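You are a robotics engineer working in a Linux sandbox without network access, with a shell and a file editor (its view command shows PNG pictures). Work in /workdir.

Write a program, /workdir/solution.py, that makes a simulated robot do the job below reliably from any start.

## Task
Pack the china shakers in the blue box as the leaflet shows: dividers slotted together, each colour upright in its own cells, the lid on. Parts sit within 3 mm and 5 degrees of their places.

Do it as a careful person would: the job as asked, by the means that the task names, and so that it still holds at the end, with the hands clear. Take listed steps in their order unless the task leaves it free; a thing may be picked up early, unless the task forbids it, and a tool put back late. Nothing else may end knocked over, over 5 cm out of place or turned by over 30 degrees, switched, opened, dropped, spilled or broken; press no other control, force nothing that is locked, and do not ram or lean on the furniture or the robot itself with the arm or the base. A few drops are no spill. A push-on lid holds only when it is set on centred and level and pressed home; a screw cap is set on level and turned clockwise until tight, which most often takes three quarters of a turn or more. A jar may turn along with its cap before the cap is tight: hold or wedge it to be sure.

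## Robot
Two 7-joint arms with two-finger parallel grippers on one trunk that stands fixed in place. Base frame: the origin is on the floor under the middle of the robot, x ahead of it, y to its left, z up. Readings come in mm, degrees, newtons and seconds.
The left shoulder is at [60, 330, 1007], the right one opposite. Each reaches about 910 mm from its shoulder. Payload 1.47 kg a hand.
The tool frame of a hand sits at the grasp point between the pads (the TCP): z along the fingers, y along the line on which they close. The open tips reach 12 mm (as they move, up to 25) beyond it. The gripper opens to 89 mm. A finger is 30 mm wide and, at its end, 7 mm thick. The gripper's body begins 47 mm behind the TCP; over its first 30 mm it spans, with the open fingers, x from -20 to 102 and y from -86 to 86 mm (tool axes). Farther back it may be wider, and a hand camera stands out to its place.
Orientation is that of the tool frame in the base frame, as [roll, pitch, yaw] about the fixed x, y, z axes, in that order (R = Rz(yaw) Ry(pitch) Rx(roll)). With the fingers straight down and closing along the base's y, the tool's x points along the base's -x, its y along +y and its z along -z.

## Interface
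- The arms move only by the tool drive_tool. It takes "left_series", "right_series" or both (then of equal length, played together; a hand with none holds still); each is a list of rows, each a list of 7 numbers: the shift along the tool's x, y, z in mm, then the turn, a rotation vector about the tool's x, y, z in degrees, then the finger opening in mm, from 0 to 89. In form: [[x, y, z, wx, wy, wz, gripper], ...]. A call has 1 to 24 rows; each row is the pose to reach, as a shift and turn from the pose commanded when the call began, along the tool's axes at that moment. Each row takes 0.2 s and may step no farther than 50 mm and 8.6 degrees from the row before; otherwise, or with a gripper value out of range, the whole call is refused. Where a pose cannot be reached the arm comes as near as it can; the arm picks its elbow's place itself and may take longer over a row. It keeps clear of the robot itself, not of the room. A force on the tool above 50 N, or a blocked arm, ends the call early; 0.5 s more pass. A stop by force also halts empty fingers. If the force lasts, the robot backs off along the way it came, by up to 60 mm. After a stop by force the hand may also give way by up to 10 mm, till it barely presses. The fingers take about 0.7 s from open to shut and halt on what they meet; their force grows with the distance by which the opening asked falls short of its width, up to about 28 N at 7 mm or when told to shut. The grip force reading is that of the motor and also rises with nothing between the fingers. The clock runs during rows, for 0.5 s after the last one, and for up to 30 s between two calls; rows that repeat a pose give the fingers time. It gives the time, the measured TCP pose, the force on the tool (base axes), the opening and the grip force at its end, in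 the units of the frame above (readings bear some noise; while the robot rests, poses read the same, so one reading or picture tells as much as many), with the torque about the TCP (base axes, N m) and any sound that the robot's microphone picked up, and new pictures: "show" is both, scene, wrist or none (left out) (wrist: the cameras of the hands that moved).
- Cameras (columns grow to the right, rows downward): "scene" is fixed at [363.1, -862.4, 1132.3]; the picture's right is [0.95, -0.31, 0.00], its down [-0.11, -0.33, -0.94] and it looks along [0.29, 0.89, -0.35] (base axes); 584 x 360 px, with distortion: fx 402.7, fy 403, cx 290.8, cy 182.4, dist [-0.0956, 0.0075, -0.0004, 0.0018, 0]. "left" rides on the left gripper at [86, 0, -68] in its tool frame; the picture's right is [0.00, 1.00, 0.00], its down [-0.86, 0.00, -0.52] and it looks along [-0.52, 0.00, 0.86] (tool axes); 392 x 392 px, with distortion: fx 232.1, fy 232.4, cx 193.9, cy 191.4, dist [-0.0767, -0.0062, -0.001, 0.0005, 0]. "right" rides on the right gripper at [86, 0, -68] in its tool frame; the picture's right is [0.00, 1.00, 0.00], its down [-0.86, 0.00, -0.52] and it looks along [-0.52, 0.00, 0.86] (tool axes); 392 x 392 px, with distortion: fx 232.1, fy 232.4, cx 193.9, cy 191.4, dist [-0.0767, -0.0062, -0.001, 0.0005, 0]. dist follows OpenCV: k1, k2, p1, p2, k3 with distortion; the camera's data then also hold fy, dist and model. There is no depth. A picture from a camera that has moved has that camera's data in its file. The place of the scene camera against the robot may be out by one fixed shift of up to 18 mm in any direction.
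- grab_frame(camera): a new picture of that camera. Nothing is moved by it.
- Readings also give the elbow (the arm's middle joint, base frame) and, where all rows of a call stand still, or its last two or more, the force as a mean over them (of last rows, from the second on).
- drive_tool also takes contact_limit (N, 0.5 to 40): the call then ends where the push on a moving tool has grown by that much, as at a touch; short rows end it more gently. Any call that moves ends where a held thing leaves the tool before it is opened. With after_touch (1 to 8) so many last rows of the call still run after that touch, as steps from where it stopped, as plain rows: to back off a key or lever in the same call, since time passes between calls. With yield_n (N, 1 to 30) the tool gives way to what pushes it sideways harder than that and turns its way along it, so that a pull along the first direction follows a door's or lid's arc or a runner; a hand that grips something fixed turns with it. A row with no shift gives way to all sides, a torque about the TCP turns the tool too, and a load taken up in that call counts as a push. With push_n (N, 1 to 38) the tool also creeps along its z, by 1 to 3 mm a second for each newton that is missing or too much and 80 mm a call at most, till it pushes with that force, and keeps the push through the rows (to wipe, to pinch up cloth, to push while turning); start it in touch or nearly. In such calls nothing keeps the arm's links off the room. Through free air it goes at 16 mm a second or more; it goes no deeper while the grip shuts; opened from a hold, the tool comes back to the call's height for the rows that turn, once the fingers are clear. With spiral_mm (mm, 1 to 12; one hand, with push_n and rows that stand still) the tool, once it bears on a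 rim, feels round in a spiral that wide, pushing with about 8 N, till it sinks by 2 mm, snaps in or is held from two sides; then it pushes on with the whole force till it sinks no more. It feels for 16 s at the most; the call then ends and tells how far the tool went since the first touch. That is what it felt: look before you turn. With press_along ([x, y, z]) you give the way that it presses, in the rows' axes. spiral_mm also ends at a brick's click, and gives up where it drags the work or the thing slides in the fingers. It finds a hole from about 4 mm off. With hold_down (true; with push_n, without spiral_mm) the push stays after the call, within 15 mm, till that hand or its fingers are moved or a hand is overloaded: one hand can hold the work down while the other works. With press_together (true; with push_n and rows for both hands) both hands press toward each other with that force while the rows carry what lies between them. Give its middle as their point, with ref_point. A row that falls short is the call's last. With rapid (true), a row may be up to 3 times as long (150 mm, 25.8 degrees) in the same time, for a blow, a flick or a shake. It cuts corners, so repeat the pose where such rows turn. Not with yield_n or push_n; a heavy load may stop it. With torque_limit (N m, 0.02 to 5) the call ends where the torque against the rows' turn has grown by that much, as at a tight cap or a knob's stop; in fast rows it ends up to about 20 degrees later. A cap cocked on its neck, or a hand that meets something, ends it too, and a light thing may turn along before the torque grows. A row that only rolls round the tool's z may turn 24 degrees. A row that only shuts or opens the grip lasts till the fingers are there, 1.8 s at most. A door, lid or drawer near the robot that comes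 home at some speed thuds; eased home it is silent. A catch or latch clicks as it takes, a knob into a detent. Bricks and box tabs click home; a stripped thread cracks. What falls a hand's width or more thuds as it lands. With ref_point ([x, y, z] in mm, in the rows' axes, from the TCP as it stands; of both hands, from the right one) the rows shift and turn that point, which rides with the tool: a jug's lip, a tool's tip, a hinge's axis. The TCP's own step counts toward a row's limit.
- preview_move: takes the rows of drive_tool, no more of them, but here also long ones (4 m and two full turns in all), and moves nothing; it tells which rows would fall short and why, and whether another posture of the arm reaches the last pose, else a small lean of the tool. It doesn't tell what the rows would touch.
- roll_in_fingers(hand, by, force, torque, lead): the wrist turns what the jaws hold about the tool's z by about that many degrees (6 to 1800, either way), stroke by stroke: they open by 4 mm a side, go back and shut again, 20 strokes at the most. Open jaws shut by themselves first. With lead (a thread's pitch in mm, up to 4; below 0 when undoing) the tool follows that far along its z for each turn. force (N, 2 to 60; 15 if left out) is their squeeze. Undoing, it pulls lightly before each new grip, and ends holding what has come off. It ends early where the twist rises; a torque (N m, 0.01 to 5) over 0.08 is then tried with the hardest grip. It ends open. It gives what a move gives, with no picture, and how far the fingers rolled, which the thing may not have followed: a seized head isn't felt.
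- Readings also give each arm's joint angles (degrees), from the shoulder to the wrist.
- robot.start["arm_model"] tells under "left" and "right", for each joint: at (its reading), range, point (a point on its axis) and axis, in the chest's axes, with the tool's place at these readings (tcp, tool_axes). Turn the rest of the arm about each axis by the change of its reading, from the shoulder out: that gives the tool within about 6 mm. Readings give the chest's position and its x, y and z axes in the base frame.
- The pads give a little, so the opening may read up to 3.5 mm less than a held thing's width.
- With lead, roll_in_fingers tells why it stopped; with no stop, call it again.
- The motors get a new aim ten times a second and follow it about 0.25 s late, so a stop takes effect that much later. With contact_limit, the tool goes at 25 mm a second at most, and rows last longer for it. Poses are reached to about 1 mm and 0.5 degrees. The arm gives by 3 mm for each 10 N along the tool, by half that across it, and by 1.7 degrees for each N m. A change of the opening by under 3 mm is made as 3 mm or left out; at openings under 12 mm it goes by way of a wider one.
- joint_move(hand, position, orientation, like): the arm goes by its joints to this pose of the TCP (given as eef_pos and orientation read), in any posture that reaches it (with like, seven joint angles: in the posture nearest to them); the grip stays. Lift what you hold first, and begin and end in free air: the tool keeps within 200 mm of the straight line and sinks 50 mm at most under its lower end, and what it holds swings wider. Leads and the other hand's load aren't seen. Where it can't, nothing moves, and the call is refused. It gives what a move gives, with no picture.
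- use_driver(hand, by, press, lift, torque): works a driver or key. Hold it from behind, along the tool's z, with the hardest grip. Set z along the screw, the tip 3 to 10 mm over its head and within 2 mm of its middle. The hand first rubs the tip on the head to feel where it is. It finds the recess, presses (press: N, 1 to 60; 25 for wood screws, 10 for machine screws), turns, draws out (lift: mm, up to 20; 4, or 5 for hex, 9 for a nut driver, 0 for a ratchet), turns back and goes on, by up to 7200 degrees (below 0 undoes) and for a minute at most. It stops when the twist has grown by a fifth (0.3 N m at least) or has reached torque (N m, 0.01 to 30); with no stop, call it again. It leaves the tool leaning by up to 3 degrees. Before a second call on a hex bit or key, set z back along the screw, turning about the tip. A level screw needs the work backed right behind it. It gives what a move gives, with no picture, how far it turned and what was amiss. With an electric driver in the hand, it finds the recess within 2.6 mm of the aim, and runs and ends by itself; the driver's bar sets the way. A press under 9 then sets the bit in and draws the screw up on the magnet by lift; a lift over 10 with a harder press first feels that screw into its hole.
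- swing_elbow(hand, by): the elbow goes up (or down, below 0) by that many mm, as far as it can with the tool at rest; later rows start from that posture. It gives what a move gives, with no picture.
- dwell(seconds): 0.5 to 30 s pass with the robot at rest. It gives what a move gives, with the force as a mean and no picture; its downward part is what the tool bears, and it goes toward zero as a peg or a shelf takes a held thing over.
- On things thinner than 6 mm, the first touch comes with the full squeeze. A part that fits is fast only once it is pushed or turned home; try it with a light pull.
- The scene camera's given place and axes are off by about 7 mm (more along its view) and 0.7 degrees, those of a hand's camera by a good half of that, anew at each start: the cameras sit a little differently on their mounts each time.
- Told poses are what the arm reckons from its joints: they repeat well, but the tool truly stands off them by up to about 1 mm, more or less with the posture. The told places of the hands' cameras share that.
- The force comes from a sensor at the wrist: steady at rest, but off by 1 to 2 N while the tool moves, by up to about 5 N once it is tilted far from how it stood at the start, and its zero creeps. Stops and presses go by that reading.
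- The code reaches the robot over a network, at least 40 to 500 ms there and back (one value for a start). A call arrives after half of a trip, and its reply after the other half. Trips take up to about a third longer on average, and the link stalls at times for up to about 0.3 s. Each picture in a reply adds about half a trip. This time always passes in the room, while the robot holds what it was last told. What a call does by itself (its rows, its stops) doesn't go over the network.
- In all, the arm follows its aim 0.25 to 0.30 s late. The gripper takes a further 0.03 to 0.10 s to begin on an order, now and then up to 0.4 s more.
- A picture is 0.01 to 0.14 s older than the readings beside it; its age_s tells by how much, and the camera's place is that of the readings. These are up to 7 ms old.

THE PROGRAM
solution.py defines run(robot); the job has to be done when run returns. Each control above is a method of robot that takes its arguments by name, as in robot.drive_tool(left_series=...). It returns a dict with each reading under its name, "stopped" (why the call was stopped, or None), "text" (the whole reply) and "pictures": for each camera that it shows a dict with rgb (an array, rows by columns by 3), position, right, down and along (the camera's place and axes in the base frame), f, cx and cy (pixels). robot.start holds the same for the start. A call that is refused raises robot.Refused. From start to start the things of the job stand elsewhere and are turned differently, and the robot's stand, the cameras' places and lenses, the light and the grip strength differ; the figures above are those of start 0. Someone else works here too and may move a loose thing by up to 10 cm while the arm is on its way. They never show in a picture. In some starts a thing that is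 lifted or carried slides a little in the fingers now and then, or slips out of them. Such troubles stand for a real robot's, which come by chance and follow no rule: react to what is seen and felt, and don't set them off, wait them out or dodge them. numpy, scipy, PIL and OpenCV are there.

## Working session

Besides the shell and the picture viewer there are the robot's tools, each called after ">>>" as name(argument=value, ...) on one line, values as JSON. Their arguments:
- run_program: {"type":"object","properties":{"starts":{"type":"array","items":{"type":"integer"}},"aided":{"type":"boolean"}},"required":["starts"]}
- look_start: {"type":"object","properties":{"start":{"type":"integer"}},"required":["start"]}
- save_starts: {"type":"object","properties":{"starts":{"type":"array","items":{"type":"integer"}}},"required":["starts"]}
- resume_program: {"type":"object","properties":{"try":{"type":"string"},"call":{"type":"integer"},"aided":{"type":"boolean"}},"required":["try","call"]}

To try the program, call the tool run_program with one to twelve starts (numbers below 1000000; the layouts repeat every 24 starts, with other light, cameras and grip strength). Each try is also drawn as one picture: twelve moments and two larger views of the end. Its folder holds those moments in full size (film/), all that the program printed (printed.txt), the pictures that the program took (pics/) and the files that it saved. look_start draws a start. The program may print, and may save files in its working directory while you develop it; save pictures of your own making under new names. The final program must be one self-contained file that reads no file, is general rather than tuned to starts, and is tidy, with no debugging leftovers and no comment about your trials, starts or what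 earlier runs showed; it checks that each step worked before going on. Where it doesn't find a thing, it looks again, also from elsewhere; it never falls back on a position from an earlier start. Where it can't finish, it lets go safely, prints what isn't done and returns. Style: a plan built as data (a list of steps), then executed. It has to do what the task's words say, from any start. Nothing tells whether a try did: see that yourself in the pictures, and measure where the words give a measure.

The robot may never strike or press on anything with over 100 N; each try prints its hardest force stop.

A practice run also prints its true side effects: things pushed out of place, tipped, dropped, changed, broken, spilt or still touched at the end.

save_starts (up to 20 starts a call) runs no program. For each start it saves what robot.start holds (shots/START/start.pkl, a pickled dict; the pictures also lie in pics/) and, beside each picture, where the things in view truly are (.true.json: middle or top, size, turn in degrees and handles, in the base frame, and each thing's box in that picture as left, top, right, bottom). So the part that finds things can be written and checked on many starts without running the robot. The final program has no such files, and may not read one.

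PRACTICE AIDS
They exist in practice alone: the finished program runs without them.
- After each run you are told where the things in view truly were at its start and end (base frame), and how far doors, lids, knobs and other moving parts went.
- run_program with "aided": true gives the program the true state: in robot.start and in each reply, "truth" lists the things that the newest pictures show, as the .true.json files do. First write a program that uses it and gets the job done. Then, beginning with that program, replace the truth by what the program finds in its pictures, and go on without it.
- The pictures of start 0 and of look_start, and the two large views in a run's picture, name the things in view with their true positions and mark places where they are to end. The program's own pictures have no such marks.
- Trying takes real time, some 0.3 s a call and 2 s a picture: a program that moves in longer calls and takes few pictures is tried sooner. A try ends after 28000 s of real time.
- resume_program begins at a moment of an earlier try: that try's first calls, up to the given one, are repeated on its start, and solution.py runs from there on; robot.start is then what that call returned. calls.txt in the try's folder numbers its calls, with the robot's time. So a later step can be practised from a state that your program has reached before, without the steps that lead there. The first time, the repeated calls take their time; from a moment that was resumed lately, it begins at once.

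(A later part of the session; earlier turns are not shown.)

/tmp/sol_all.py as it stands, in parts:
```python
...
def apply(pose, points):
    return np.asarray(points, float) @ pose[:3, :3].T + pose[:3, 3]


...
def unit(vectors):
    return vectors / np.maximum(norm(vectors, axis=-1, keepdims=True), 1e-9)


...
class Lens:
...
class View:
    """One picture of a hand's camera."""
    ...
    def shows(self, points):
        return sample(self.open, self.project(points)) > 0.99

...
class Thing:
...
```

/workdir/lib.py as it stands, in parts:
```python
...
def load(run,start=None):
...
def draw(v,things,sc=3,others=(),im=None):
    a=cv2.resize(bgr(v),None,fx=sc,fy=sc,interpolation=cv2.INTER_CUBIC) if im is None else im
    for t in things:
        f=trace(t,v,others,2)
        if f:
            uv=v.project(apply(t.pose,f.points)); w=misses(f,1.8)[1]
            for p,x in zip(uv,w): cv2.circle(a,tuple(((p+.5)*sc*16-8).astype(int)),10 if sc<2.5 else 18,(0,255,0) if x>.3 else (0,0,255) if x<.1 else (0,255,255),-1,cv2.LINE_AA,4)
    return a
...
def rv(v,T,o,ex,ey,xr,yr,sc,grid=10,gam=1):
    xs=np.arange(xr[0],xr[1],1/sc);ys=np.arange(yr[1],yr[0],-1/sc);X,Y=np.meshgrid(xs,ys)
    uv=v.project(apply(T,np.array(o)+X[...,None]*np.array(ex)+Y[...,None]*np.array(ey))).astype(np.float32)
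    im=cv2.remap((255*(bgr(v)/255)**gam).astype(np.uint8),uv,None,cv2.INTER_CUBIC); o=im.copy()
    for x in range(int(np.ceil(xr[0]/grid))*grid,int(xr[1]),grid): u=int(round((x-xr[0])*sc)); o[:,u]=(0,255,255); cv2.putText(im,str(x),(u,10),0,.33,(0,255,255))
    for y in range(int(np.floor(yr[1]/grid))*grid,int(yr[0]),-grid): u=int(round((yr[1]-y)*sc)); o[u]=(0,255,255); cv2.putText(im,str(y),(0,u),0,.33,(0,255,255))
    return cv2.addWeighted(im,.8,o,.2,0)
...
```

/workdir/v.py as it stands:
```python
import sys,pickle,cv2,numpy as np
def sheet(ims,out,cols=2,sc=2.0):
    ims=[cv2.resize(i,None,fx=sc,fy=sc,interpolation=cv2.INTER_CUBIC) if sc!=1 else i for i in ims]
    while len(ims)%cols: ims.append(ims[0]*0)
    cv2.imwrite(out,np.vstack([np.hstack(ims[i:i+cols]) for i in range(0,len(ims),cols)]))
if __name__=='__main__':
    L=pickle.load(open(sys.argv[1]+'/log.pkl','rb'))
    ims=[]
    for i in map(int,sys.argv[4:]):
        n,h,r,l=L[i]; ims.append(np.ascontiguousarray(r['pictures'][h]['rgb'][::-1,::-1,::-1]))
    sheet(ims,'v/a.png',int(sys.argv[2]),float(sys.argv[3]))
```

>>> run_program(starts=[49,52,48,55], aided=true)

```text
start 49: the program ran to its end; ended at 625 s after 287 calls; force stops 0; side effects: sh short1 is still touched; picture: runs/012_start49/film.png
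truly, at the start (base frame, mm): blue shaker box middle [639.0, 73.0, 763.0], turned 15.0 degrees; long divider middle [765.0, -220.0, 768.0], turned -90.0 degrees; long divider middle [798.0, -220.0, 768.0], turned -90.0 degrees; short divider middle [559.0, 349.0, 768.0], turned -80.0 degrees; short divider middle [589.0, 354.0, 768.0], turned -80.0 degrees; short divider middle [618.0, 359.0, 768.0], turned -80.0 degrees; red china shaker middle [653.0, -302.0, 779.0], turned 174.0 degrees; red china shaker middle [562.0, -94.0, 779.0], turned -54.0 degrees; yellow china shaker middle [721.0, -278.0, 779.0], turned -175.0 degrees; yellow china shaker middle [858.0, -177.0, 771.0], turned -68.0 degrees; blue china shaker middle [554.0, -259.0, 779.0], turned 119.0 degrees; blue china shaker middle [776.0, -33.0, 755.0], turned 179.0 degrees; green china shaker middle [644.0, -98.0, 779.0], turned 159.0 degrees; green china shaker middle [870.0, -256.0, 771.0], turned -169.0 degrees; white china shaker middle [580.0, -187.0, 779.0], turned -90.0 degrees; white china shaker middle [721.0, -340.0, 779.0], turned 58.0 degrees
truly, at the end (base frame, mm): blue shaker box middle [640.0, 73.0, 763.0], turned 15.0 degrees; long divider middle [648.0, 48.0, 764.0], turned -165.0 degrees; long divider middle [635.0, 97.0, 764.0], turned -165.0 degrees; short divider middle [689.0, 85.0, 764.0], turned -75.0 degrees; short divider middle [625.0, 535.0, 859.0], turned 20.0 degrees; short divider middle [618.0, 359.0, 768.0], turned -80.0 degrees; red china shaker middle [658.0, -303.0, 779.0], turned 175.0 degrees; red china shaker middle [565.0, -96.0, 779.0], turned -54.0 degrees; yellow china shaker middle [726.0, -278.0, 779.0], turned -175.0 degrees; yellow china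 shaker middle [858.0, -177.0, 771.0], turned -68.0 degrees; blue china shaker middle [559.0, -261.0, 779.0], turned 120.0 degrees; blue china shaker middle [776.0, -33.0, 755.0], turned 179.0 degrees; green china shaker middle [647.0, -99.0, 779.0], turned 159.0 degrees; green china shaker middle [870.0, -256.0, 771.0], turned -169.0 degrees; white china shaker middle [584.0, -189.0, 779.0], turned -89.0 degrees; white china shaker middle [727.0, -340.0, 779.0], turned 58.0 degrees
the left hand did not arrive (9 mm, 0 degrees off)
the short divider does not go into its place
the short divider does not go into its place
left 16

start 52: the program ran to its end; ended at 443 s after 206 calls; force stops 0; side effects: none; picture: runs/012_start52/film.png
truly, at the start (base frame, mm): blue shaker box middle [637.0, 84.0, 763.0], turned -165.0 degrees; long divider middle [747.0, -195.0, 768.0], turned -84.0 degrees; long divider middle [780.0, -192.0, 768.0], turned -84.0 degrees; short divider middle [567.0, 389.0, 768.0], turned -91.0 degrees; short divider middle [597.0, 389.0, 768.0], turned -91.0 degrees; short divider middle [627.0, 388.0, 768.0], turned -91.0 degrees; red china shaker middle [846.0, -308.0, 771.0], turned -109.0 degrees; red china shaker middle [553.0, -114.0, 779.0], turned -84.0 degrees; yellow china shaker middle [694.0, -233.0, 779.0], turned -84.0 degrees; yellow china shaker middle [861.0, -231.0, 771.0], turned 39.0 degrees; blue china shaker middle [566.0, -246.0, 779.0], turned -84.0 degrees; blue china shaker middle [689.0, -70.0, 779.0], turned -110.0 degrees; green china shaker middle [617.0, -108.0, 779.0], turned -84.0 degrees; green china shaker middle [700.0, -299.0, 779.0], turned -84.0 degrees; white china shaker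 middle [560.0, -180.0, 779.0], turned -84.0 degrees; white china shaker middle [630.0, -240.0, 779.0], turned -84.0 degrees
truly, at the end (base frame, mm): blue shaker box middle [638.0, 84.0, 763.0], turned -166.0 degrees; long divider middle [645.0, 60.0, 764.0], turned -166.0 degrees; long divider middle [632.0, 109.0, 764.0], turned -166.0 degrees; short divider middle [687.0, 97.0, 764.0], turned 104.0 degrees; short divider middle [597.0, 389.0, 768.0], turned -91.0 degrees; short divider middle [627.0, 388.0, 768.0], turned -91.0 degrees; red china shaker middle [846.0, -308.0, 771.0], turned -109.0 degrees; red china shaker middle [554.0, -114.0, 779.0], turned -84.0 degrees; yellow china shaker middle [695.0, -233.0, 779.0], turned -84.0 degrees; yellow china shaker middle [861.0, -231.0, 771.0], turned 39.0 degrees; blue china shaker middle [567.0, -246.0, 779.0], turned -84.0 degrees; blue china shaker middle [689.0, -70.0, 779.0], turned -110.0 degrees; green china shaker middle [618.0, -108.0, 779.0], turned -84.0 degrees; green china shaker middle [701.0, -299.0, 779.0], turned -84.0 degrees; white china shaker middle [561.0, -180.0, 779.0], turned -84.0 degrees; white china shaker middle [631.0, -239.0, 779.0], turned -84.0 degrees
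the right hand did not arrive (8 mm, 0 degrees off)
the left hand did not arrive (12 mm, 0 degrees off)
 line 1894, in run
    recover(bench)
    ~~~~~~~^^^^^^^
  File "solution.py", line 1872, in recover
    bench.take_stock()
    ~~~~~~~~~~~~~~~~^^
  File "solution.py", line 1310, in take_stock
    self.find_label(lid)
    ~~~~~~~~~~~~~~~^^^^^
  File "solution.py", line 1271, in find_label
    raise Trouble("the lid's label is not to be seen")
<run_path>.Trouble: the lid's label is not to be seen

start 48: the program ran to its end; ended at 296 s after 146 calls; force stops 0; side effects: none; picture: runs/012_start48/film.png
truly, at the start (base frame, mm): blue shaker box middle [685.0, 63.0, 763.0], turned 86.0 degrees; long divider middle [770.0, -221.0, 768.0], turned -91.0 degrees; long divider middle [803.0, -222.0, 768.0], turned -91.0 degrees; short divider middle [554.0, 385.0, 768.0], turned -82.0 degrees; short divider middle [584.0, 389.0, 768.0], turned -82.0 degrees; short divider middle [614.0, 393.0, 768.0], turned -82.0 degrees; red china shaker middle [647.0, -318.0, 779.0], turned -91.0 degrees; red china shaker middle [499.0, -78.0, 759.0], turned 84.0 degrees; yellow china shaker middle [712.0, -253.0, 779.0], turned -91.0 degrees; yellow china shaker middle [868.0, -199.0, 771.0], turned -88.0 degrees; blue china shaker middle [584.0, -250.0, 779.0], turned -91.0 degrees; blue china shaker middle [715.0, -121.0, 779.0], turned -91.0 degrees; green china shaker middle [652.0, -150.0, 779.0], turned 161.0 degrees; green china shaker middle [726.0, -344.0, 779.0], turned -169.0 degrees; white china shaker middle [574.0, -180.0, 779.0], turned 158.0 degrees; white china shaker middle [648.0, -252.0, 779.0], turned -91.0 degrees
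truly, at the end (base frame, mm): blue shaker box middle [656.0, 31.0, 763.0], turned 86.0 degrees; long divider middle [681.0, 30.0, 764.0], turned -94.0 degrees; long divider middle [631.0, 33.0, 764.0], turned -94.0 degrees; short divider middle [660.0, 81.0, 764.0], turned -3.0 degrees; short divider middle [584.0, 389.0, 768.0], turned -82.0 degrees; short divider middle [614.0, 393.0, 768.0], turned -82.0 degrees; red china shaker middle [652.0, -318.0, 779.0], turned -91.0 degrees; red china shaker middle [499.0, -78.0, 759.0], turned 84.0 degrees; yellow china shaker middle [718.0, -253.0, 779.0], turned -91.0 degrees; yellow china shaker middle [868.0, -199.0, 771.0], turned -88.0 degrees; blue china shaker middle [590.0, -251.0, 779.0], turned -91.0 degrees; blue china shaker middle [719.0, -121.0, 779.0], turned -91.0 degrees; green china shaker middle [657.0, -150.0, 779.0], turned 162.0 degrees; green china shaker middle [732.0, -344.0, 779.0], turned -168.0 degrees; white china shaker middle [579.0, -181.0, 779.0], turned 158.0 degrees; white china shaker middle [653.0, -252.0, 779.0], turned -91.0 degrees
the left hand did not arrive (9 mm, 0 degrees off)
d.move(*goals or [goal])
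           ~~~~~~~~~^^^^^^^^^^^^^^^^^^
  File "solution.py", line 554, in move
    raise Trouble(f'the {self.side} hand did not arrive ({stopped or f"{distance:.0f} mm, {angle:.0f} degrees off"})')
<run_path>.Trouble: the left hand did not arrive (stopped in row 10 (left hand): the arm was blocked (forearm on something outside); the commanded pose is now the measured one)

start 55: the program ran to its end; ended at 6 s after 3 calls; force stops 0; side effects: none; picture: runs/012_start55/film.png
truly, at the start (base frame, mm): blue shaker box middle [658.0, 72.0, 763.0], turned -41.0 degrees; long divider middle [765.0, -220.0, 768.0], turned -90.0 degrees; long divider middle [798.0, -220.0, 768.0], turned -90.0 degrees; short divider middle [542.0, 360.0, 768.0], turned -87.0 degrees; short divider middle [572.0, 361.0, 768.0], turned -87.0 degrees; short divider middle [602.0, 363.0, 768.0], turned -87.0 degrees; red china shaker middle [641.0, -280.0, 779.0], turned -61.0 degrees; red china shaker middle [641.0, -353.0, 779.0], turned 146.0 degrees; yellow china shaker middle [723.0, -283.0, 779.0], turned 71.0 degrees; yellow china shaker middle [644.0, -187.0, 779.0], turned -90.0 degrees; blue china shaker middle [580.0, -253.0, 779.0], turned -90.0 degrees; blue china shaker middle [708.0, -121.0, 779.0], turned -90.0 degrees; green china shaker middle [650.0, -130.0, 779.0], turned 154.0 degrees; green china shaker middle [874.0, -161.0, 771.0], turned 65.0 degrees; white china shaker middle [580.0, -187.0, 779.0], turned -90.0 degrees; white china shaker middle [873.0, -260.0, 771.0], turned 132.0 degrees
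truly, at the end (base frame, mm): blue shaker box middle [658.0, 72.0, 763.0], turned -41.0 degrees; long divider middle [765.0, -220.0, 768.0], turned -90.0 degrees; long divider middle [798.0, -220.0, 768.0], turned -90.0 degrees; short divider middle [542.0, 360.0, 768.0], turned -87.0 degrees; short divider middle [572.0, 361.0, 768.0], turned -87.0 degrees; short divider middle [602.0, 363.0, 768.0], turned -87.0 degrees; red china shaker middle [641.0, -280.0, 779.0], turned -61.0 degrees; red china shaker middle [641.0, -353.0, 779.0], turned 146.0 degrees; yellow china shaker middle [723.0, -283.0, 779.0], turned 71.0 degrees; yellow china shaker middle [644.0, -187.0, 779.0], turned -90.0 degrees; blue china shaker middle [580.0, -253.0, 779.0], turned -90.0 degrees; blue china shaker middle [708.0, -121.0, 779.0], turned -90.0 degrees; green china shaker middle [650.0, -130.0, 779.0], turned 154.0 degrees; green china shaker middle [874.0, -161.0, 771.0], turned 65.0 degrees; white china shaker middle [580.0, -187.0, 779.0], turned -90.0 degrees; white china shaker middle [873.0, -260.0, 771.0], turned 132.0 degrees
t(angle) for angle in like]))
                                    ^^^^^^^^^^^^^^^^^^^^^^^^^^^^^^^^^^^^^^
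  File "solution.py", line 1930, in call
    r = f(**k)
           ~~~~~~~~~~~~^^
Refused: it found no way there; nothing moved
```

```bash
cd /workdir && cut -c1-200 runs/012_start49/dbg.txt | head -120
```

```text
calib [np.float64(0.83), np.float64(1.0), np.float64(1.0), np.float64(0.99), np.float64(1.0), np.float64(1.0)] [(array([0.1, 1.2, 4.3]), array([-1.7, -3.6, 3.8]), array([-0.1, -0.1, -0.2])), (array([-
stock 22 20 {} 83.0
label 0.0 0.0 0.9194235822464182 1.3716251232582337
box_way [637.1 73. 742. -165.2] [] []
clasp right long divider [763.9 -218.9 769.3] 0 lean [-0. 8.] spin 80 cost 17.9
#0 sight long divider [-0. -0.9 0.1] 0.1 0.68 116 true[1.1 -0.2 -1.5] t0 y0.1
ease None [-0.1 0.4 0.2] 0.1 F [0.2 0. -0.4] gap 13.9
#1 sight long divider [-0.4 0.9 0.1] 0.1 0.61 110 true[1.5 -1. -1.5] t0 y0.1
ease None [-0.3 -0.4 -0.2] 0.2 F [0.2 0.2 -0.5] gap 13.9
#2 sight long divider [0.3 -0.2 0.1] 0.0 0.61 86 true[1.2 -0.8 -1.6] t0 y0.0
shut 2.7 3 [-0.1 0.2 0.1] [-0. -0.2 -0.1] F [0.2 0.1 -0.3] J [2. 65. 12. 47. -3. 68. -82.]
lifted 2.7 [0.3 0.1 -0.6]
#3 grip long divider [-0.3 0.1 0.4] [0. -0. 0.1] 0.53 36 true[1.4 -0.5 -1.7] t1 y0.0
insert long divider (0, 0) lean [7.9 2.1] spin -18 slack 35
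#4 grip long divider [-0.1 -0. 0.1] [-0. -0. -0.] 1.0 36 true[1.5 -0.3 -1.] t1 y0.1
#5 measure_box [0.3 -0.9 0.3 -0.1] 0.91 256 true[1.7 0.9 -2.3] t0 y0.3
ease None [0.4 -0.3 -1.1] 0.4 F [0.2 -0.3 -0.2] gap 2.7
#6 grip long divider [-0.7 -0. 0.7] [-0. -0. 0.] 0.98 36 true[1.7 0.8 -0.4] t1 y0.6
#7 measure_box [-0.2 0.2 0.1 0.] 0.95 228 true[1.9 0.7 -2.4] t0 y0.3
miss [-0.1 -0.4 -2.] [0. -0.2 -0.3]
ease None [-0.1 0.1 0.5] 0.1 F [0.2 0. -0.4] gap 2.7
ease None [-0.5 0. -0.] 0.1 F [0.4 -0.1 -0.3] gap 2.7
ease None [0.9 0.6 4.4] 0.3 F [1.1 -0.4 5.3] gap 2.7
lowered -2.22
#8 measure_box [0.4 0.2 -0.1 -0.1] 0.97 228 true[1.5 0.5 -2.3] t0 y0.3
#9 sight long divider [0.1 -0.1 0.1] 0.1 0.94 116 true[1.3 0.2 -0.3] t0 y0.3
PLACED long divider [1. -0.2 -2.1] [0.1 -0.1 0.] 150.2
clasp right long divider [797.8 -219.4 765.8] 0 lean [5.9 9.] spin 81 cost 21.5
#10 sight long divider [0.9 -0.7 0.1] 1.3 0.5 112 true[-0.7 0.1 2.2] t0 y-1.5
ease None [0.1 -0.5 0.] 0.3 F [0.4 0. -0.5] gap 13.9
#11 sight long divider [0.3 0.6 0.] 0.1 0.47 108 true[-1. -0.5 2.1] t0 y-1.4
ease None [0.2 0. -0.8] 0.2 F [0.4 -0.2 -0.5] gap 13.9
#12 sight long divider [-0. -0.7 0.2] 0.2 0.51 91 true[-1. 0.2 1.9] t0 y-1.5
shut 3.6 3 [-0.3 2.1 -1.3] [7. -0.7 0.8] F [2.1 1.2 -0.7] J [1. 69. 15. 42. -6. 62. -83.]
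lifted 3.2 [0.6 0. -0.9]
#13 grip long divider [0.6 0.1 -2.4] [0. 0.1 0.1] 0.8 34 true[0.7 0.2 -0.2] t8 y-0.2
insert long divider (0, 0) lean [8.4 2.2] spin -22 slack 20
#14 grip long divider [0.1 -0.1 -0.2] [-0.1 0. -0.] 1.0 34 true[1.8 -0. -0.1] t0 y0.0
#15 measure_box [0.1 -0. -0.1 -0.] 0.91 250 true[1.4 0.5 -2.3] t0 y0.3
ease None [0.2 -0.6 0.1] 0.3 F [0.3 -0.4 -0.4] gap 2.7
#16 grip long divider [0. -0. 0.1] [-0.1 -0. 0.] 1.0 34 true[1.1 0.3 -0.3] t0 y0.6
#17 measure_box [-0.1 0.3 0.1 -0.] 0.93 226 true[1.5 0.2 -2.4] t0 y0.4
miss [0.4 -1. -0.1] [-0.2 -0.1 -0.2]
ease None [-0.1 -0.1 0.2] 0.4 F [0.2 -0.3 -0.6] gap 3.2
#18 grip long divider [0.1 0. 0.] [0. -0. -0.] 1.0 34 true[1.9 0.3 -0.4] t0 y0.6
#19 measure_box [-0.2 0. -0.1 0.] 0.92 226 true[1.7 0.2 -2.2] t0 y0.3
miss [0. 0.3 0.2] [0.3 0.1 -0.2]
ease None [0.4 0.3 -0.2] 0.2 F [0.3 -0.3 -0.5] gap 3.2
ease None [-0.4 -0.2 -0.1] 0.2 F [0.4 -0.2 -0.4] gap 3.2
ease None [1.5 0.8 4.3] 0.6 F [-0.7 -1. 3.8] gap 3.2
lowered -2.39
#20 measure_box [0.9 0.1 0.3 0.2] 0.91 220 true[1.9 0.1 -2.5] t0 y0.2
#21 sight long divider [-1. 0.2 0.1] 0.1 0.94 116 true[1.4 0.3 -0.1] t0 y0.1
PLACED long divider [1.1 1. -2.4] [0.3 -0.3 0.1] 183.5
clasp left short divider [558.1 349.2 769.7] 0 lean [0. 0.] spin -83 cost 12.4
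#22 sight short divider [-0. 0.4 0.] 0.3 0.81 104 true[1. -0.6 -1.7] t0 y0.4
ease None [-0.3 -0.4 0.1] 0.3 F [-0.1 -0.2 0.3] gap 13.9
#23 sight short divider [-0.2 -0.1 -0.] 0.1 0.71 105 true[1.2 -0.5 -1.7] t0 y0.5
ease None [-0.1 0.1 -0.1] 0.3 F [0. -0.2 0.2] gap 13.9
#24 sight short divider [0.2 -0.4 0.] 0.2 0.8 116 true[1. -0.1 -1.7] t0 y0.4
shut 2.7 3 [0.5 -0.1 -0.4] [0.3 -0. -0.3] F [0. -0.2 0.3] J [-2. 21. 0. 122. -0. 38. -83.]
lifted 2.7 [0.2 0. 0.]
#25 grip short divider [-0.7 0.3 0.3] [0.2 -0. -0.] 0.9 37 true[1.6 -0.9 -1.4] t0 y-0.3
insert short divider (0, 0) lean [-0.2 -0.1] spin -54 slack 33
#26 grip short divider [0.5 0.1 0.3] [0.2 -0. -0.1] 0.95 37 true[1.6 -0.2 -1.4] t0 y-0.0
#27 measure_box [-0.1 0.1 0.5 0.] 1.0 210 true[1.9 -0. -3.] t0 y0.1
ease None [0.6 0.4 0.6] 0.3 F [0.1 0.2 0.1] gap 2.7
#28 grip short divider [0.1 -0. -0.1] [0. -0. 0.] 0.96 37 true[2.1 0.1 -1.6] t0 y-0.0
#29 measure_box [-0.5 0.1 -0.4 -0.] 1.0 177 true[2.4 -0.1 -2.6] t0 y0.2
miss [0.1 1. 1.] [0.3 -0.1 0.2]
ease None [0.3 0. -0.1] 0.6 F [0.2 0. 0.4] gap 2.7
#30 grip short divider [0. -0. -0.1] [-0. 0. 0.] 0.95 37 true[1.8 0.3 -1.3] t1 y-0.5
#31 measure_box [0.2 -0.1 -0.3 -0.] 1.0 179 true[2.1 -0. -2.3] t0 y0.2
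miss [-0.2 -0.2 0.] [-0.5 0.3 -0.3]
ease None [-0.2 0.2 -0.3] 0.1 F [-0.1 -0.2 0.] gap 2.7
ease None [0.2 -0.2 0.5] 0.1 F [-0.3 0.3 0.4] gap 2.7
ease None [1.9 -0.4 9.3] 0.5 F [-4.3 1.8 13.] gap 2.7
lowered -1.36
TROUBLE the left hand did not arrive (9 mm, 0 degrees off)
stock 22 13 {} 276.4
label 0.0 0.0 0.9117196809800829 1.258095595114582
clasp left short divider [587.5 354.9 770.7] 0 lean [-0. 0.] spin -83 cost 13.1
#32 sight short divider [-0.9 -0.8 -0.] 0.1 0.75 95 true[1.4 -0. -2.7] t0 y0.4
ease None [-0.2 0. -0.1] 0.1 F [-0.1 -0.1 0.6] gap 13.9
#33 sight short divider [0.6 -0.1 -0.] 0.1 0.75 116 true[0.8 0. -2.6] t0 y0.5
ease None [0.2 0.1 -0.3] 0.1 F [0.6 -0.2 0.8] gap 13.9
#34 sight short divider [0.3 -0.1 -0.] 0.0 0.72 105 true[0.5 0.1 -2.6] t0 y0.5
shut 2.7 3 [0. 0.4 -0.2] [0.1 0.1 0.] F [0.6 -0.2 0.8] J [7. 26. -10. 114. 7. 41. -88.]
lifted 2.7 [-0.3 -0.3 -0.1]
#35 grip short divider [-0.9 0.3 0.1] [0.4 -0. 0.] 0.79 37 true[1.6 -0.6 -2.7] t0 y0.5
insert short divider (0, 0) lean [-0.4 -0.] spin -54 slack 31
#36 grip short divider [0.7 0. 0.1] [0.1 -0. -0.1] 0.85 37 true[1.6 -0.1 -2.7] t0 y0.2
#37 measure_box [-0.5 -0.2 0.4 -0.] 0.98 208 true[1.7 0.1 -2.2] t0 y0.3
ease None [0.4 0.5 -0.5] 0.3 F [0.1 -0.3 0.7] gap 2.7
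#38 grip short divider [0.1 0. -0.1] [0.2 -0. -0.] 0.75 37 true[1. 0.4 -2.9] t0 y0.1
#39 measure_box [0. -0.2 0.1 0.] 1.0 176 true[1.6 0.3 -2.3] t0 y0.2
miss [-0.3 0.5 -0.3] [0.5 0. 0.1]
ease stopped in row 13 (left hand): the force on the tool changed by as much as was asked; the commanded pose now lies on the row's line, as far along as the tool got [-0.2 -0.5 6.5] 0.1 F [0.1 -0.3 1
insert short divider (0, 0) lean [-0.7 -0.1] spin -54 slack 31
#40 grip short divider [0.1 0. -0.] [0. -0. -0.] 0.8 37 true[1.8 -0.2 -2.3] t0 y0.1
#41 measure_box [-0.1 0.1 -0.3 -0.] 1.0 208 true[1.8 0.2 -2.] t0 y0.2
ease None [-0.3 -0.3 0.6] 0.3 F [-0.1 -0.4 0.2] gap 2.7
#42 grip short divider [-0.2 0. 0.2] [0.1 -0. 0.] 0.86 37 true[1.9 0.1 -2.3] t1 y0.1
#43 measure_box [0. 0.1 0.1 0.] 1.0 179 true[1.7 0.1 -2.] t0 y0.2
miss [0.4 -0.7 0.4] [0.1 -0.2 0.1]
ease None [0.1 0.2 -0.1] 0.2 F [-0.4 -0.1 0.4] gap 2.7
#44 grip short divider [0. -0.1 0.1] [-0. -0. 0.] 0.81 37 true[1.1 0.1 -2.3] t1 y0.2
#45 measure_box [-0.1 0.1 0. -0.] 1.0 179 true[1.7 -0. -2.] t0 y0.2
miss [-0.4 0.3 -0.6] [-0.1 0.2 0.1]
ease stopped in row 12 (left hand): the force on the tool changed by as much as was asked; the commanded pose now lies on the row's line, as far along as the tool got [0.9 -0.5 5.9] 0.2 F [0.1 -0.3 1.
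insert short divider (1.5, 0) lean [-0.9 -0.1] spin -54 slack 29
#46 grip short divider [-0.1 0.1 0.3] [0.1 -0. -0.] 0.92 37 true[1.3 -0.3 -2.3] t1 y0.1
#47 measure_box [-0.1 -0.2 0. -0.] 1.0 215 true[1.9 0.1 -2.1] t0 y0.3
ease None [-0. -0.7 -0.5] 0.7 F [-0.1 0. 0.4] gap 2.7
#48 grip short divider [0. 0. 0.2] [0.1 -0. 0.] 0.75 37 true[2. -0.2 -1.1] t0 y-0.4
#49 measure_box [0.1 0. 0.1 -0.] 1.0 178 true[1.8 0.1 -2.2] t0 y0.3
miss [0.7 0.1 -0.8] [0.7 0. -0.4]
ease None [-0.1 0.6 0.3] 0.4 F [0.1 0.1 0.1] gap 2.7
#50 grip short divider [-0.1 -0.1 0.] [-0.1 0. 0.] 0.73 37 true[2.1 -0.8 -1.2] t1 y0.2
#51 measure_box [0.1 0.1 0. 0.] 1.0 180 true[1.7 0. -2.2] t0 y0.2
```

```bash
cd /workdir && grep -E "^(label|stock|box_way|slid|TROUBLE|PLACED|lowered|clasp|shut|lifted)" runs/012_start48/dbg.txt runs/012_start52/dbg.txt -h | cut -c1-170; grep -h -A30 Traceback runs/012_start48/dbg.txt | sed 's/File/\nFile/g' | cut -c1-100 | grep -o "in [a-z_]* .*" | cut -c1-80; tail -5 runs/012_start48/calls.txt | cut -c1-300; cat runs/012_start55/calls.txt | cut -c1-400; python3 - <<'E'
import pickle,numpy as np
for n in range(24):
    try: s=pickle.load(open(f'shots/{n}/start.pkl','rb'))
    except: continue
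    if n in (7,0,1,2,3,4,5): print(n,s['left_eef_pos'],s['left_joint angles'],s['right_eef_pos'],s['right_joint angles'])
E
```

```text
stock 22 20 {} 84.8
label 0.0 0.0 1.0 1.8256194088616358
box_way [686.7 63.4 740.8 -93.6] [654.7 31.4 740.8 -93.6] []
clasp right box [686.7 63.4 763.8] 0 lean [0. 0.] spin -29 cost 0.0
shut 2.8 3 [0.2 -0.6 -0.] [-0.2 0.1 0.1] F [-0.4 0.4 1.1] J [12. 57. 24. 62. -22. 65. 39.]
slid None [-1.1 0.5 3.3] [686.7 63.4 740.8 -93.6] [654.7 31.4 740.8 -93.6]
clasp right long divider [771.1 -221.2 768.6] 0 lean [0.2 8.] spin 79 cost 18.2
shut 2.8 3 [0.7 0.4 -0.1] [-0.5 0.4 0.2] F [0.4 0.1 0.3] J [-6. 72. 38. 39. -30. 75. -73.]
lifted 2.8 [0. -0.1 0.1]
lowered -1.71
PLACED long divider [0.2 -0.8 -1.6] [-0.3 0.2 0.] 177.9
clasp right long divider [804.3 -221.7 767.8] 0 lean [8. 9.3] spin 80 cost 23.1
shut 3.6 3 [-0.2 2.1 0.6] [7.9 -1.7 1.3] F [1. 1. 0.3] J [-7. 71. 36. 44. -28. 63. -74.]
lifted 2.8 [0. 0.3 0.2]
lowered -1.65
PLACED long divider [-0.2 0.2 -1.5] [-0.1 0.2 -0.] 210.7
clasp left short divider [555.9 384.7 766.4] 0 lean [0. -0.] spin -88 cost 12.5
shut 2.8 3 [-0.1 -0.4 -0.] [-0. 0. -0.1] F [0.1 0. -0.1] J [22. 24. -29. 121. 18. 39. -100.]
lifted 2.8 [0. 0. -0.5]
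lowered -2.01
TROUBLE the left hand did not arrive (9 mm, 0 degrees off)
stock 22 21 {} 81.7
label 0.9913667181613184 2.489371779358416 0.9997853464030395 0.1702993836483331
box_way [638.5 84.4 738.7 -165.] [] []
clasp right long divider [748.7 -194.5 766.] 0 lean [-0.8 8.] spin 84 cost 15.7
shut 2.7 3 [-0.2 -0.1 0.4] [0.1 -0.4 -0.2] F [-0.1 -0.2 0.5] J [1. 60. 17. 55. -7. 65. -83.]
lifted 2.7 [-0.2 0. 0.1]
lowered -1.94
PLACED long divider [0.5 -0.1 -2.] [0. -0.2 -0.1] 155.8
clasp right long divider [781.9 -191.9 765.3] 0 lean [3.1 8.8] spin 84 cost 20.0
shut 2.7 3 [0.7 0.9 0.1] [4. -0.5 0.6] F [-1. 0.1 0.4] J [2. 67. 18. 44. -9. 66. -84.]
lifted 2.7 [-0.2 0. 0.]
lowered -0.09
TROUBLE the right hand did not arrive (8 mm, 0 degrees off)
stock 22 13 {} 237.7
label 1.0 0.7340740581904899 0.9993644401015127 0.17392828008758462
clasp left long divider [632.4 108.3 762.7] 0 lean [0. 0.] spin 35 cost 14.2
shut 2.7 3 [-0.4 -0.5 0.1] [-0.3 0.1 -0.2] F [-0.3 0. -0.1] J [28. 42. -10. 87. 8. 52. 30.]
lifted 2.7 [-0.1 -0.1 -0.3]
lowered -1.77
PLACED long divider [0.5 0.3 -1.6] [-0.1 0.1 -0.] 298.8
clasp left short divider [568.4 389.9 765.5] 0 lean [0. 0.] spin 82 cost 11.7
shut 2.7 3 [-0.6 0.2 0.2] [-0.1 0. 0.1] F [0. 0.1 0.1] J [20. 25. -28. 119. 18. 40. 70.]
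lifted 2.7 [-0.2 0.2 -0.1]
lowered 1.98
TROUBLE the left hand did not arrive (12 mm, 0 degrees off)
stock 22 13 {} 384.1
label 1.0 1.144702072705762 0.9905354457725849 0.8764725262035902
label 1.0 1.144702072705762 0.9905354457725849 0.8764725262035902
label 1.0 1.144702072705762 0.9905354457725849 0.8764725262035902
label 1.0 1.144702072705762 0.9905354457725849 0.8764725262035902
in run insert(bench, holder or fetch(bench, steps), steps[0].place) ~
in insert let_go(hand) ~~~~~~^^^^^^ 
in let_go hand.move(hand.eased(raised(hand.pose, 20)), hand.eased(rai
in move raise Trouble(f'the {self.side} hand did not arrive ({stopped 
in run _run(_Robot(robot)) ~~~~^^^^^^^^^^^^^^^ 
in run recover(bench) ~~~~~~~^^^^^^^ 
in recover bench.take_stock() ~~~~~~~~~~~~~~~~^^ 
in take_stock self.survey(least_gain) ~~~~~~~~~~~^^^^^^^^^^^^ 
in survey self.travel(hand, pose) ~~~~~~~~~~~^^^^^^^^^^^^ 
in travel return hand.move(*goals or [goal]) ~~~~~~~~~^^^^^^^^^^^^^^^
in move raise Trouble(f'the {self.side} hand did not arrive ({stopped 
142 288.4 s drive_tool
143 288.5 s grab_frame
144 292.6 s drive_tool
145 292.7 s grab_frame
146 295.6 s drive_tool
1 3.8 s joint_move
2 5.5 s drive_tool
0 [552.3, 205.1, 989.0] [123.8, -33.3, -93.1, 103.5, -34.3, 77.0, -141.2] [419.9, -194.7, 1071.0] [81.3, -30.1, -46.7, 117.5, -21.6, 84.5, -139.2]
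1 [443.3, 132.9, 1009.4] [42.0, -9.0, -13.9, 119.4, -2.3, 69.4, -150.8] [348.1, -608.1, 1050.9] [-53.4, -15.5, 8.3, 119.0, 2.1, 76.3, 133.9]
2 [430.6, 474.5, 995.5] [-70.0, -20.9, 43.2, 127.1, 15.1, 69.2, 145.7] [461.1, 35.7, 1017.3] [35.6, 12.9, 7.7, 92.8, -1.8, 74.5, -136.5]
3 [353.3, 169.2, 1092.7] [61.3, -30.9, -23.7, 122.0, -11.9, 86.8, -138.6] [353.2, -602.7, 1029.6] [-37.1, -15.2, -5.2, 122.3, -1.4, 72.9, 138.2]
4 [417.3, 200.2, 1080.7] [63.3, -24.1, -34.4, 117.1, -13.5, 83.4, -147.2] [356.5, -599.7, 1088.2] [-36.8, -15.1, -4.7, 112.7, -1.3, 82.2, 138.8]
5 [364.3, 143.6, 1081.7] [61.4, -26.1, -23.2, 120.8, -10.1, 83.5, -138.4] [561.8, -223.1, 989.3] [-57.1, 39.0, 89.2, 101.8, -39.5, 80.3, -140.3]
7 [425.0, 182.1, 1015.4] [38.8, -16.7, -14.9, 125.4, -4.4, 70.8, -154.0] [346.9, -609.6, 1033.3] [-53.5, -15.3, 8.1, 121.7, 2.2, 73.4, 133.7]
```

View /workdir/runs/012_start48/film.png

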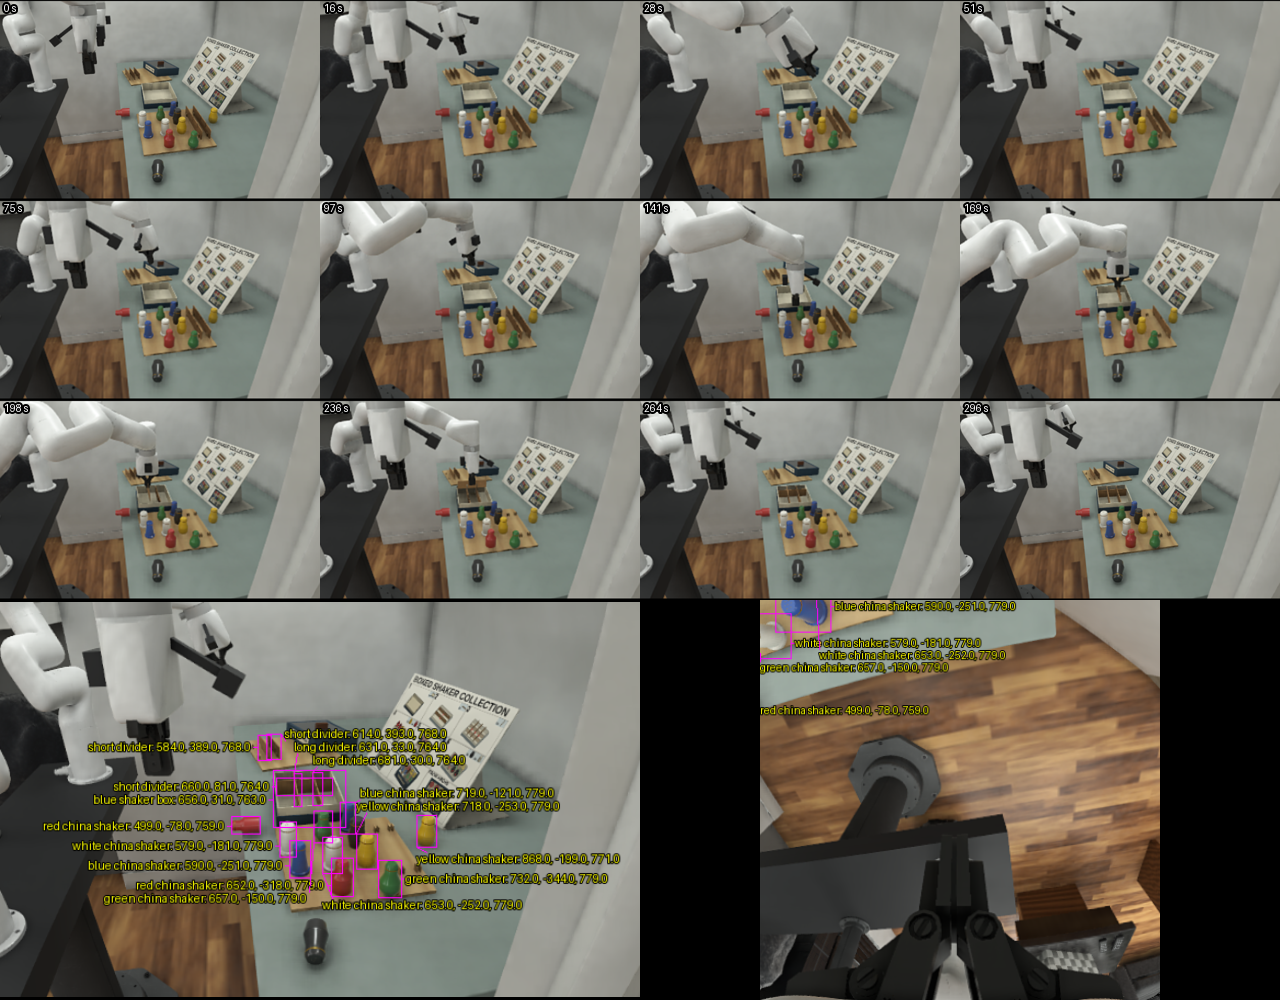

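```bash
cd /workdir && python3 - <<'E'
import json,glob,cv2,numpy as np
fs=sorted(glob.glob('runs/012_start48/pics/*left.json'))
for f in fs[1:12]+fs[-6:]:
    d=json.load(open(f)); print(f[-13:],np.round(d['position']),np.round(d['along'],2),np.round(d['right'],2))
ims=[cv2.imread(f.replace('json','png')) for f in fs[-4:]]
import os; print(os.listdir('runs/012_start48/film'))
cv2.imwrite('v/a.png',np.vstack([np.hstack(ims),cv2.resize(cv2.imread(sorted(glob.glob('runs/012_start48/film/*'))[-1]),(1568,966))[:520]]))
E
```

```text
008_left.json [ 684.  462. 1124.] [-0.18 -0.04 -0.98] [ 0.21 -0.98 -0.  ]
011_left.json [ 640.  -93. 1123.] [-0.16  0.12 -0.98] [-0.59 -0.81  0.  ]
013_left.json [ 763.  181. 1123.] [-0.19  0.04 -0.98] [-0.21 -0.98  0.  ]
024_left.json [ 522.  629. 1089.] [ 0.55 -0.31 -0.78] [0.78 0.53 0.34]
026_left.json [ 800.  331. 1105.] [-0.44 -0.01 -0.9 ] [ 0.01 -1.    0.  ]
029_left.json [ 645.  589. 1124.] [-0.18 -0.08 -0.98] [ 0.4  -0.91 -0.  ]
031_left.json [ 713.   38. 1123.] [-0.18  0.08 -0.98] [-0.41 -0.91 -0.  ]
043_left.json [ 589.  244. 1076.] [ 0.57  0.51 -0.64] [-0.8   0.18 -0.57]
046_left.json [ 592.    9. 1009.] [ 0.44  0.37 -0.82] [-0.82  0.53 -0.2 ]
048_left.json [ 725.   51. 1032.] [-0.31  0.12 -0.94] [-0.39 -0.92  0.  ]
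051_left.json [ 662.  175. 1009.] [ 0.05 -0.57 -0.82] [ 0.96 -0.21  0.21]
154_left.json [ 684.  199. 1118.] [-0.19  0.04 -0.98] [-0.21 -0.98  0.  ]
164_left.json [ 535.  636. 1094.] [ 0.36 -0.4  -0.85] [0.83 0.56 0.09]
167_left.json [ 800.  332. 1102.] [-0.44 -0.   -0.9 ] [ 0. -1.  0.]
169_left.json [ 642.  592. 1119.] [-0.18 -0.08 -0.98] [ 0.41 -0.91  0.  ]
171_left.json [ 437.  -50. 1073.] [ 0.75  0.09 -0.65] [-0.55  0.61 -0.56]
173_left.json [ 716.   38. 1119.] [-0.18  0.08 -0.98] [-0.41 -0.91  0.  ]
['09_236s.png', '08_198s.png', '05_97s.png', '03_51s.png', '10_264s.png', '01_16s.png', '11_296s.png', '06_141s.png', '00_0s.png', '02_28s.png', '07_169s.png', '04_75s.png']
```

View /workdir/v/a.png

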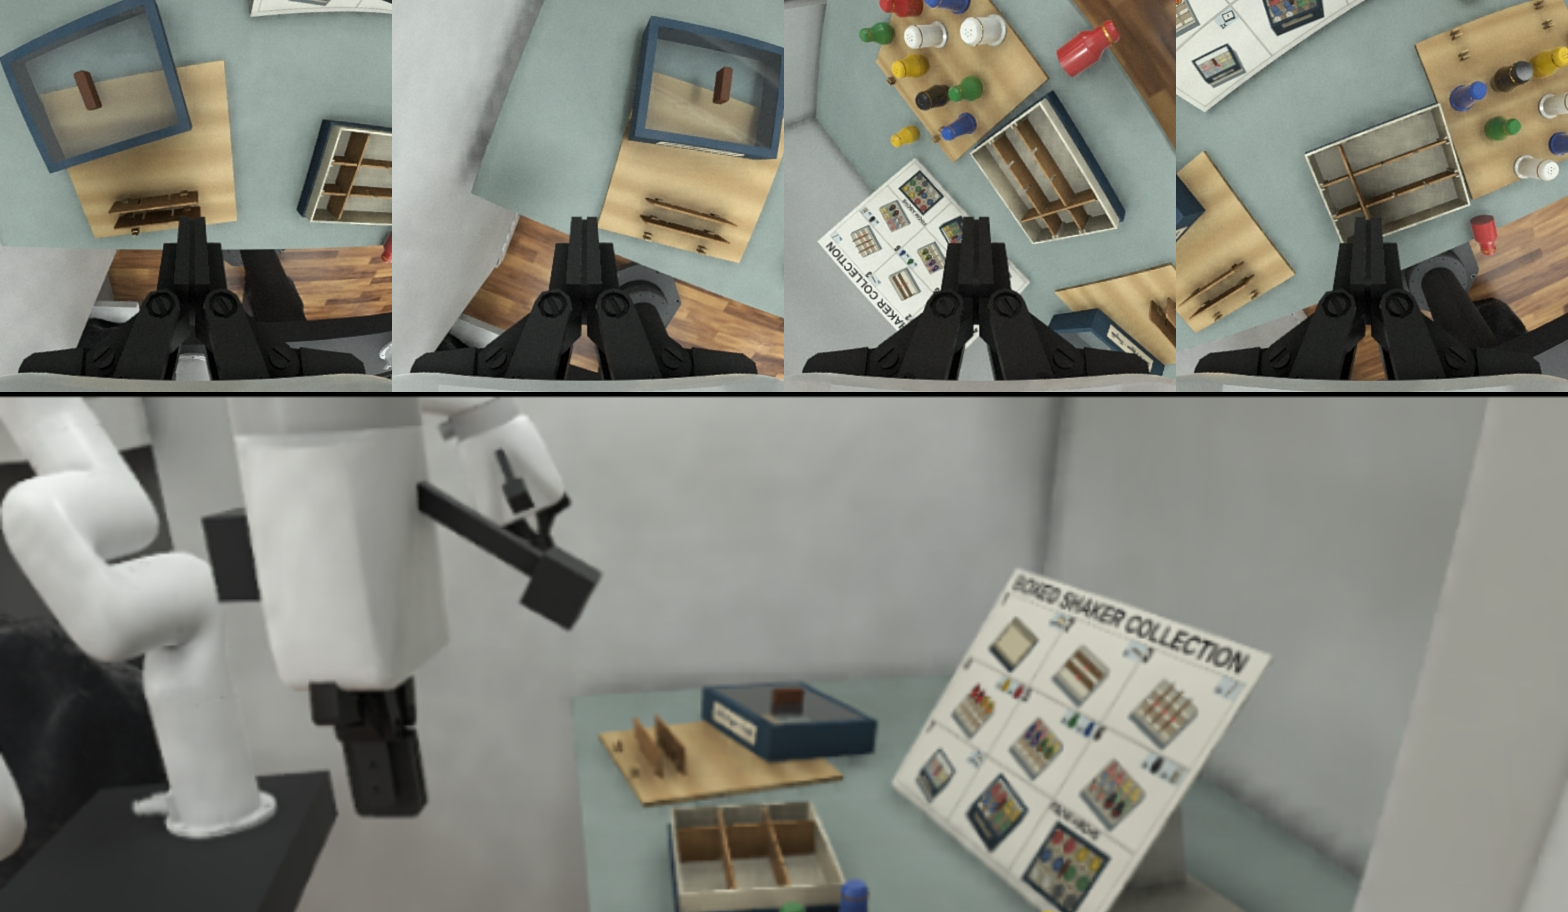

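```bash
cd /workdir && export OMP_NUM_THREADS=1 OPENBLAS_NUM_THREADS=1 && cat >> lib.py <<'E'
import json
def pics_of(run): return [f for f in sorted(glob.glob(f'/workdir/runs/{run}/pics/*.json'),key=lambda f:int(f.split('/')[-1].split('_')[0])) if 'true' not in f and '/000_' not in f]
def picture(f):
    d=json.load(open(f)); d['rgb']=cv2.imread(f.replace('.json','.png'))[...,::-1].copy(); return d
class FH(Hand):
    def __init__(s,side,pic,fix,offset,gap,shade):
        s.side,s.lens,s.fix,s.offset,s.gap,s.table_shade=side,Lens(pic),fix,offset,gap,shade
_S={}
def snap(run,k):
    if run not in _S: _S[run]=pickle.load(open(f'/workdir/runs/{run}/snaps.pkl','rb')),pics_of(run)
    s=_S[run][0][k]; p=picture(_S[run][1][s['pic']-1])
    v=View(FH(s['side'],p,s['fix'],s['offset'],s['gap'],s['shade']),p); v.label=s['label']; v.truth=s['truth']
    things=[]
    for n,pose,packed,held in s['things']:
        t=Thing(n,pose); t.packed=packed; t.held=held; things.append(t)
    return v,things
def show(run,ks,sc=1.3,cols=3,out='v/a.png',names=None):
    ims=[]
    for k in ks:
        v,th=snap(run,k); a=draw(v,[t for t in th if t.name not in('board','leaflet') and (names is None or t.name in names)],sc,th); cv2.putText(a,f'{k} {v.label}'[:30],(3,14),0,.5,(0,255,255)); ims.append(a)
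    sheet(ims,out,cols,1)
E
python3 - <<'E'
from lib import *
run='012_start52'
v,th=snap(run,25); lid=[t for t in th if t.name=='lid'][0]; ims={-1:[],1:[]}
s=_S if False else None
for f in pics_of(run):
    if 'left' not in f: continue
    p=picture(f); w=View(FH('left',p,v.hand.fix,v.hand.offset,0,v.hand.table_shade),p)
    for side in (-1,1):
        c=apply(lid.pose,(0,81*side,23)); fc=unit(w.eye-c)@lid.pose[:3,1]*side
        if w.shows(c[None])[0] and fc>.2: ims[side].append((fc,rv(w,lid.pose,(0,81*side,0),(-side,0,0),(0,0,1),(-110,110),(-10,60),3,1000)))
print(v.hand.side,{k:len(x) for k,x in ims.items()})
cv2.imwrite('v/a.png',np.hstack([np.vstack([i for _,i in sorted(ims[k],key=lambda x:-x[0])[:2]]) for k in ims]))
E
```

```text
left {-1: 5, 1: 4}
```

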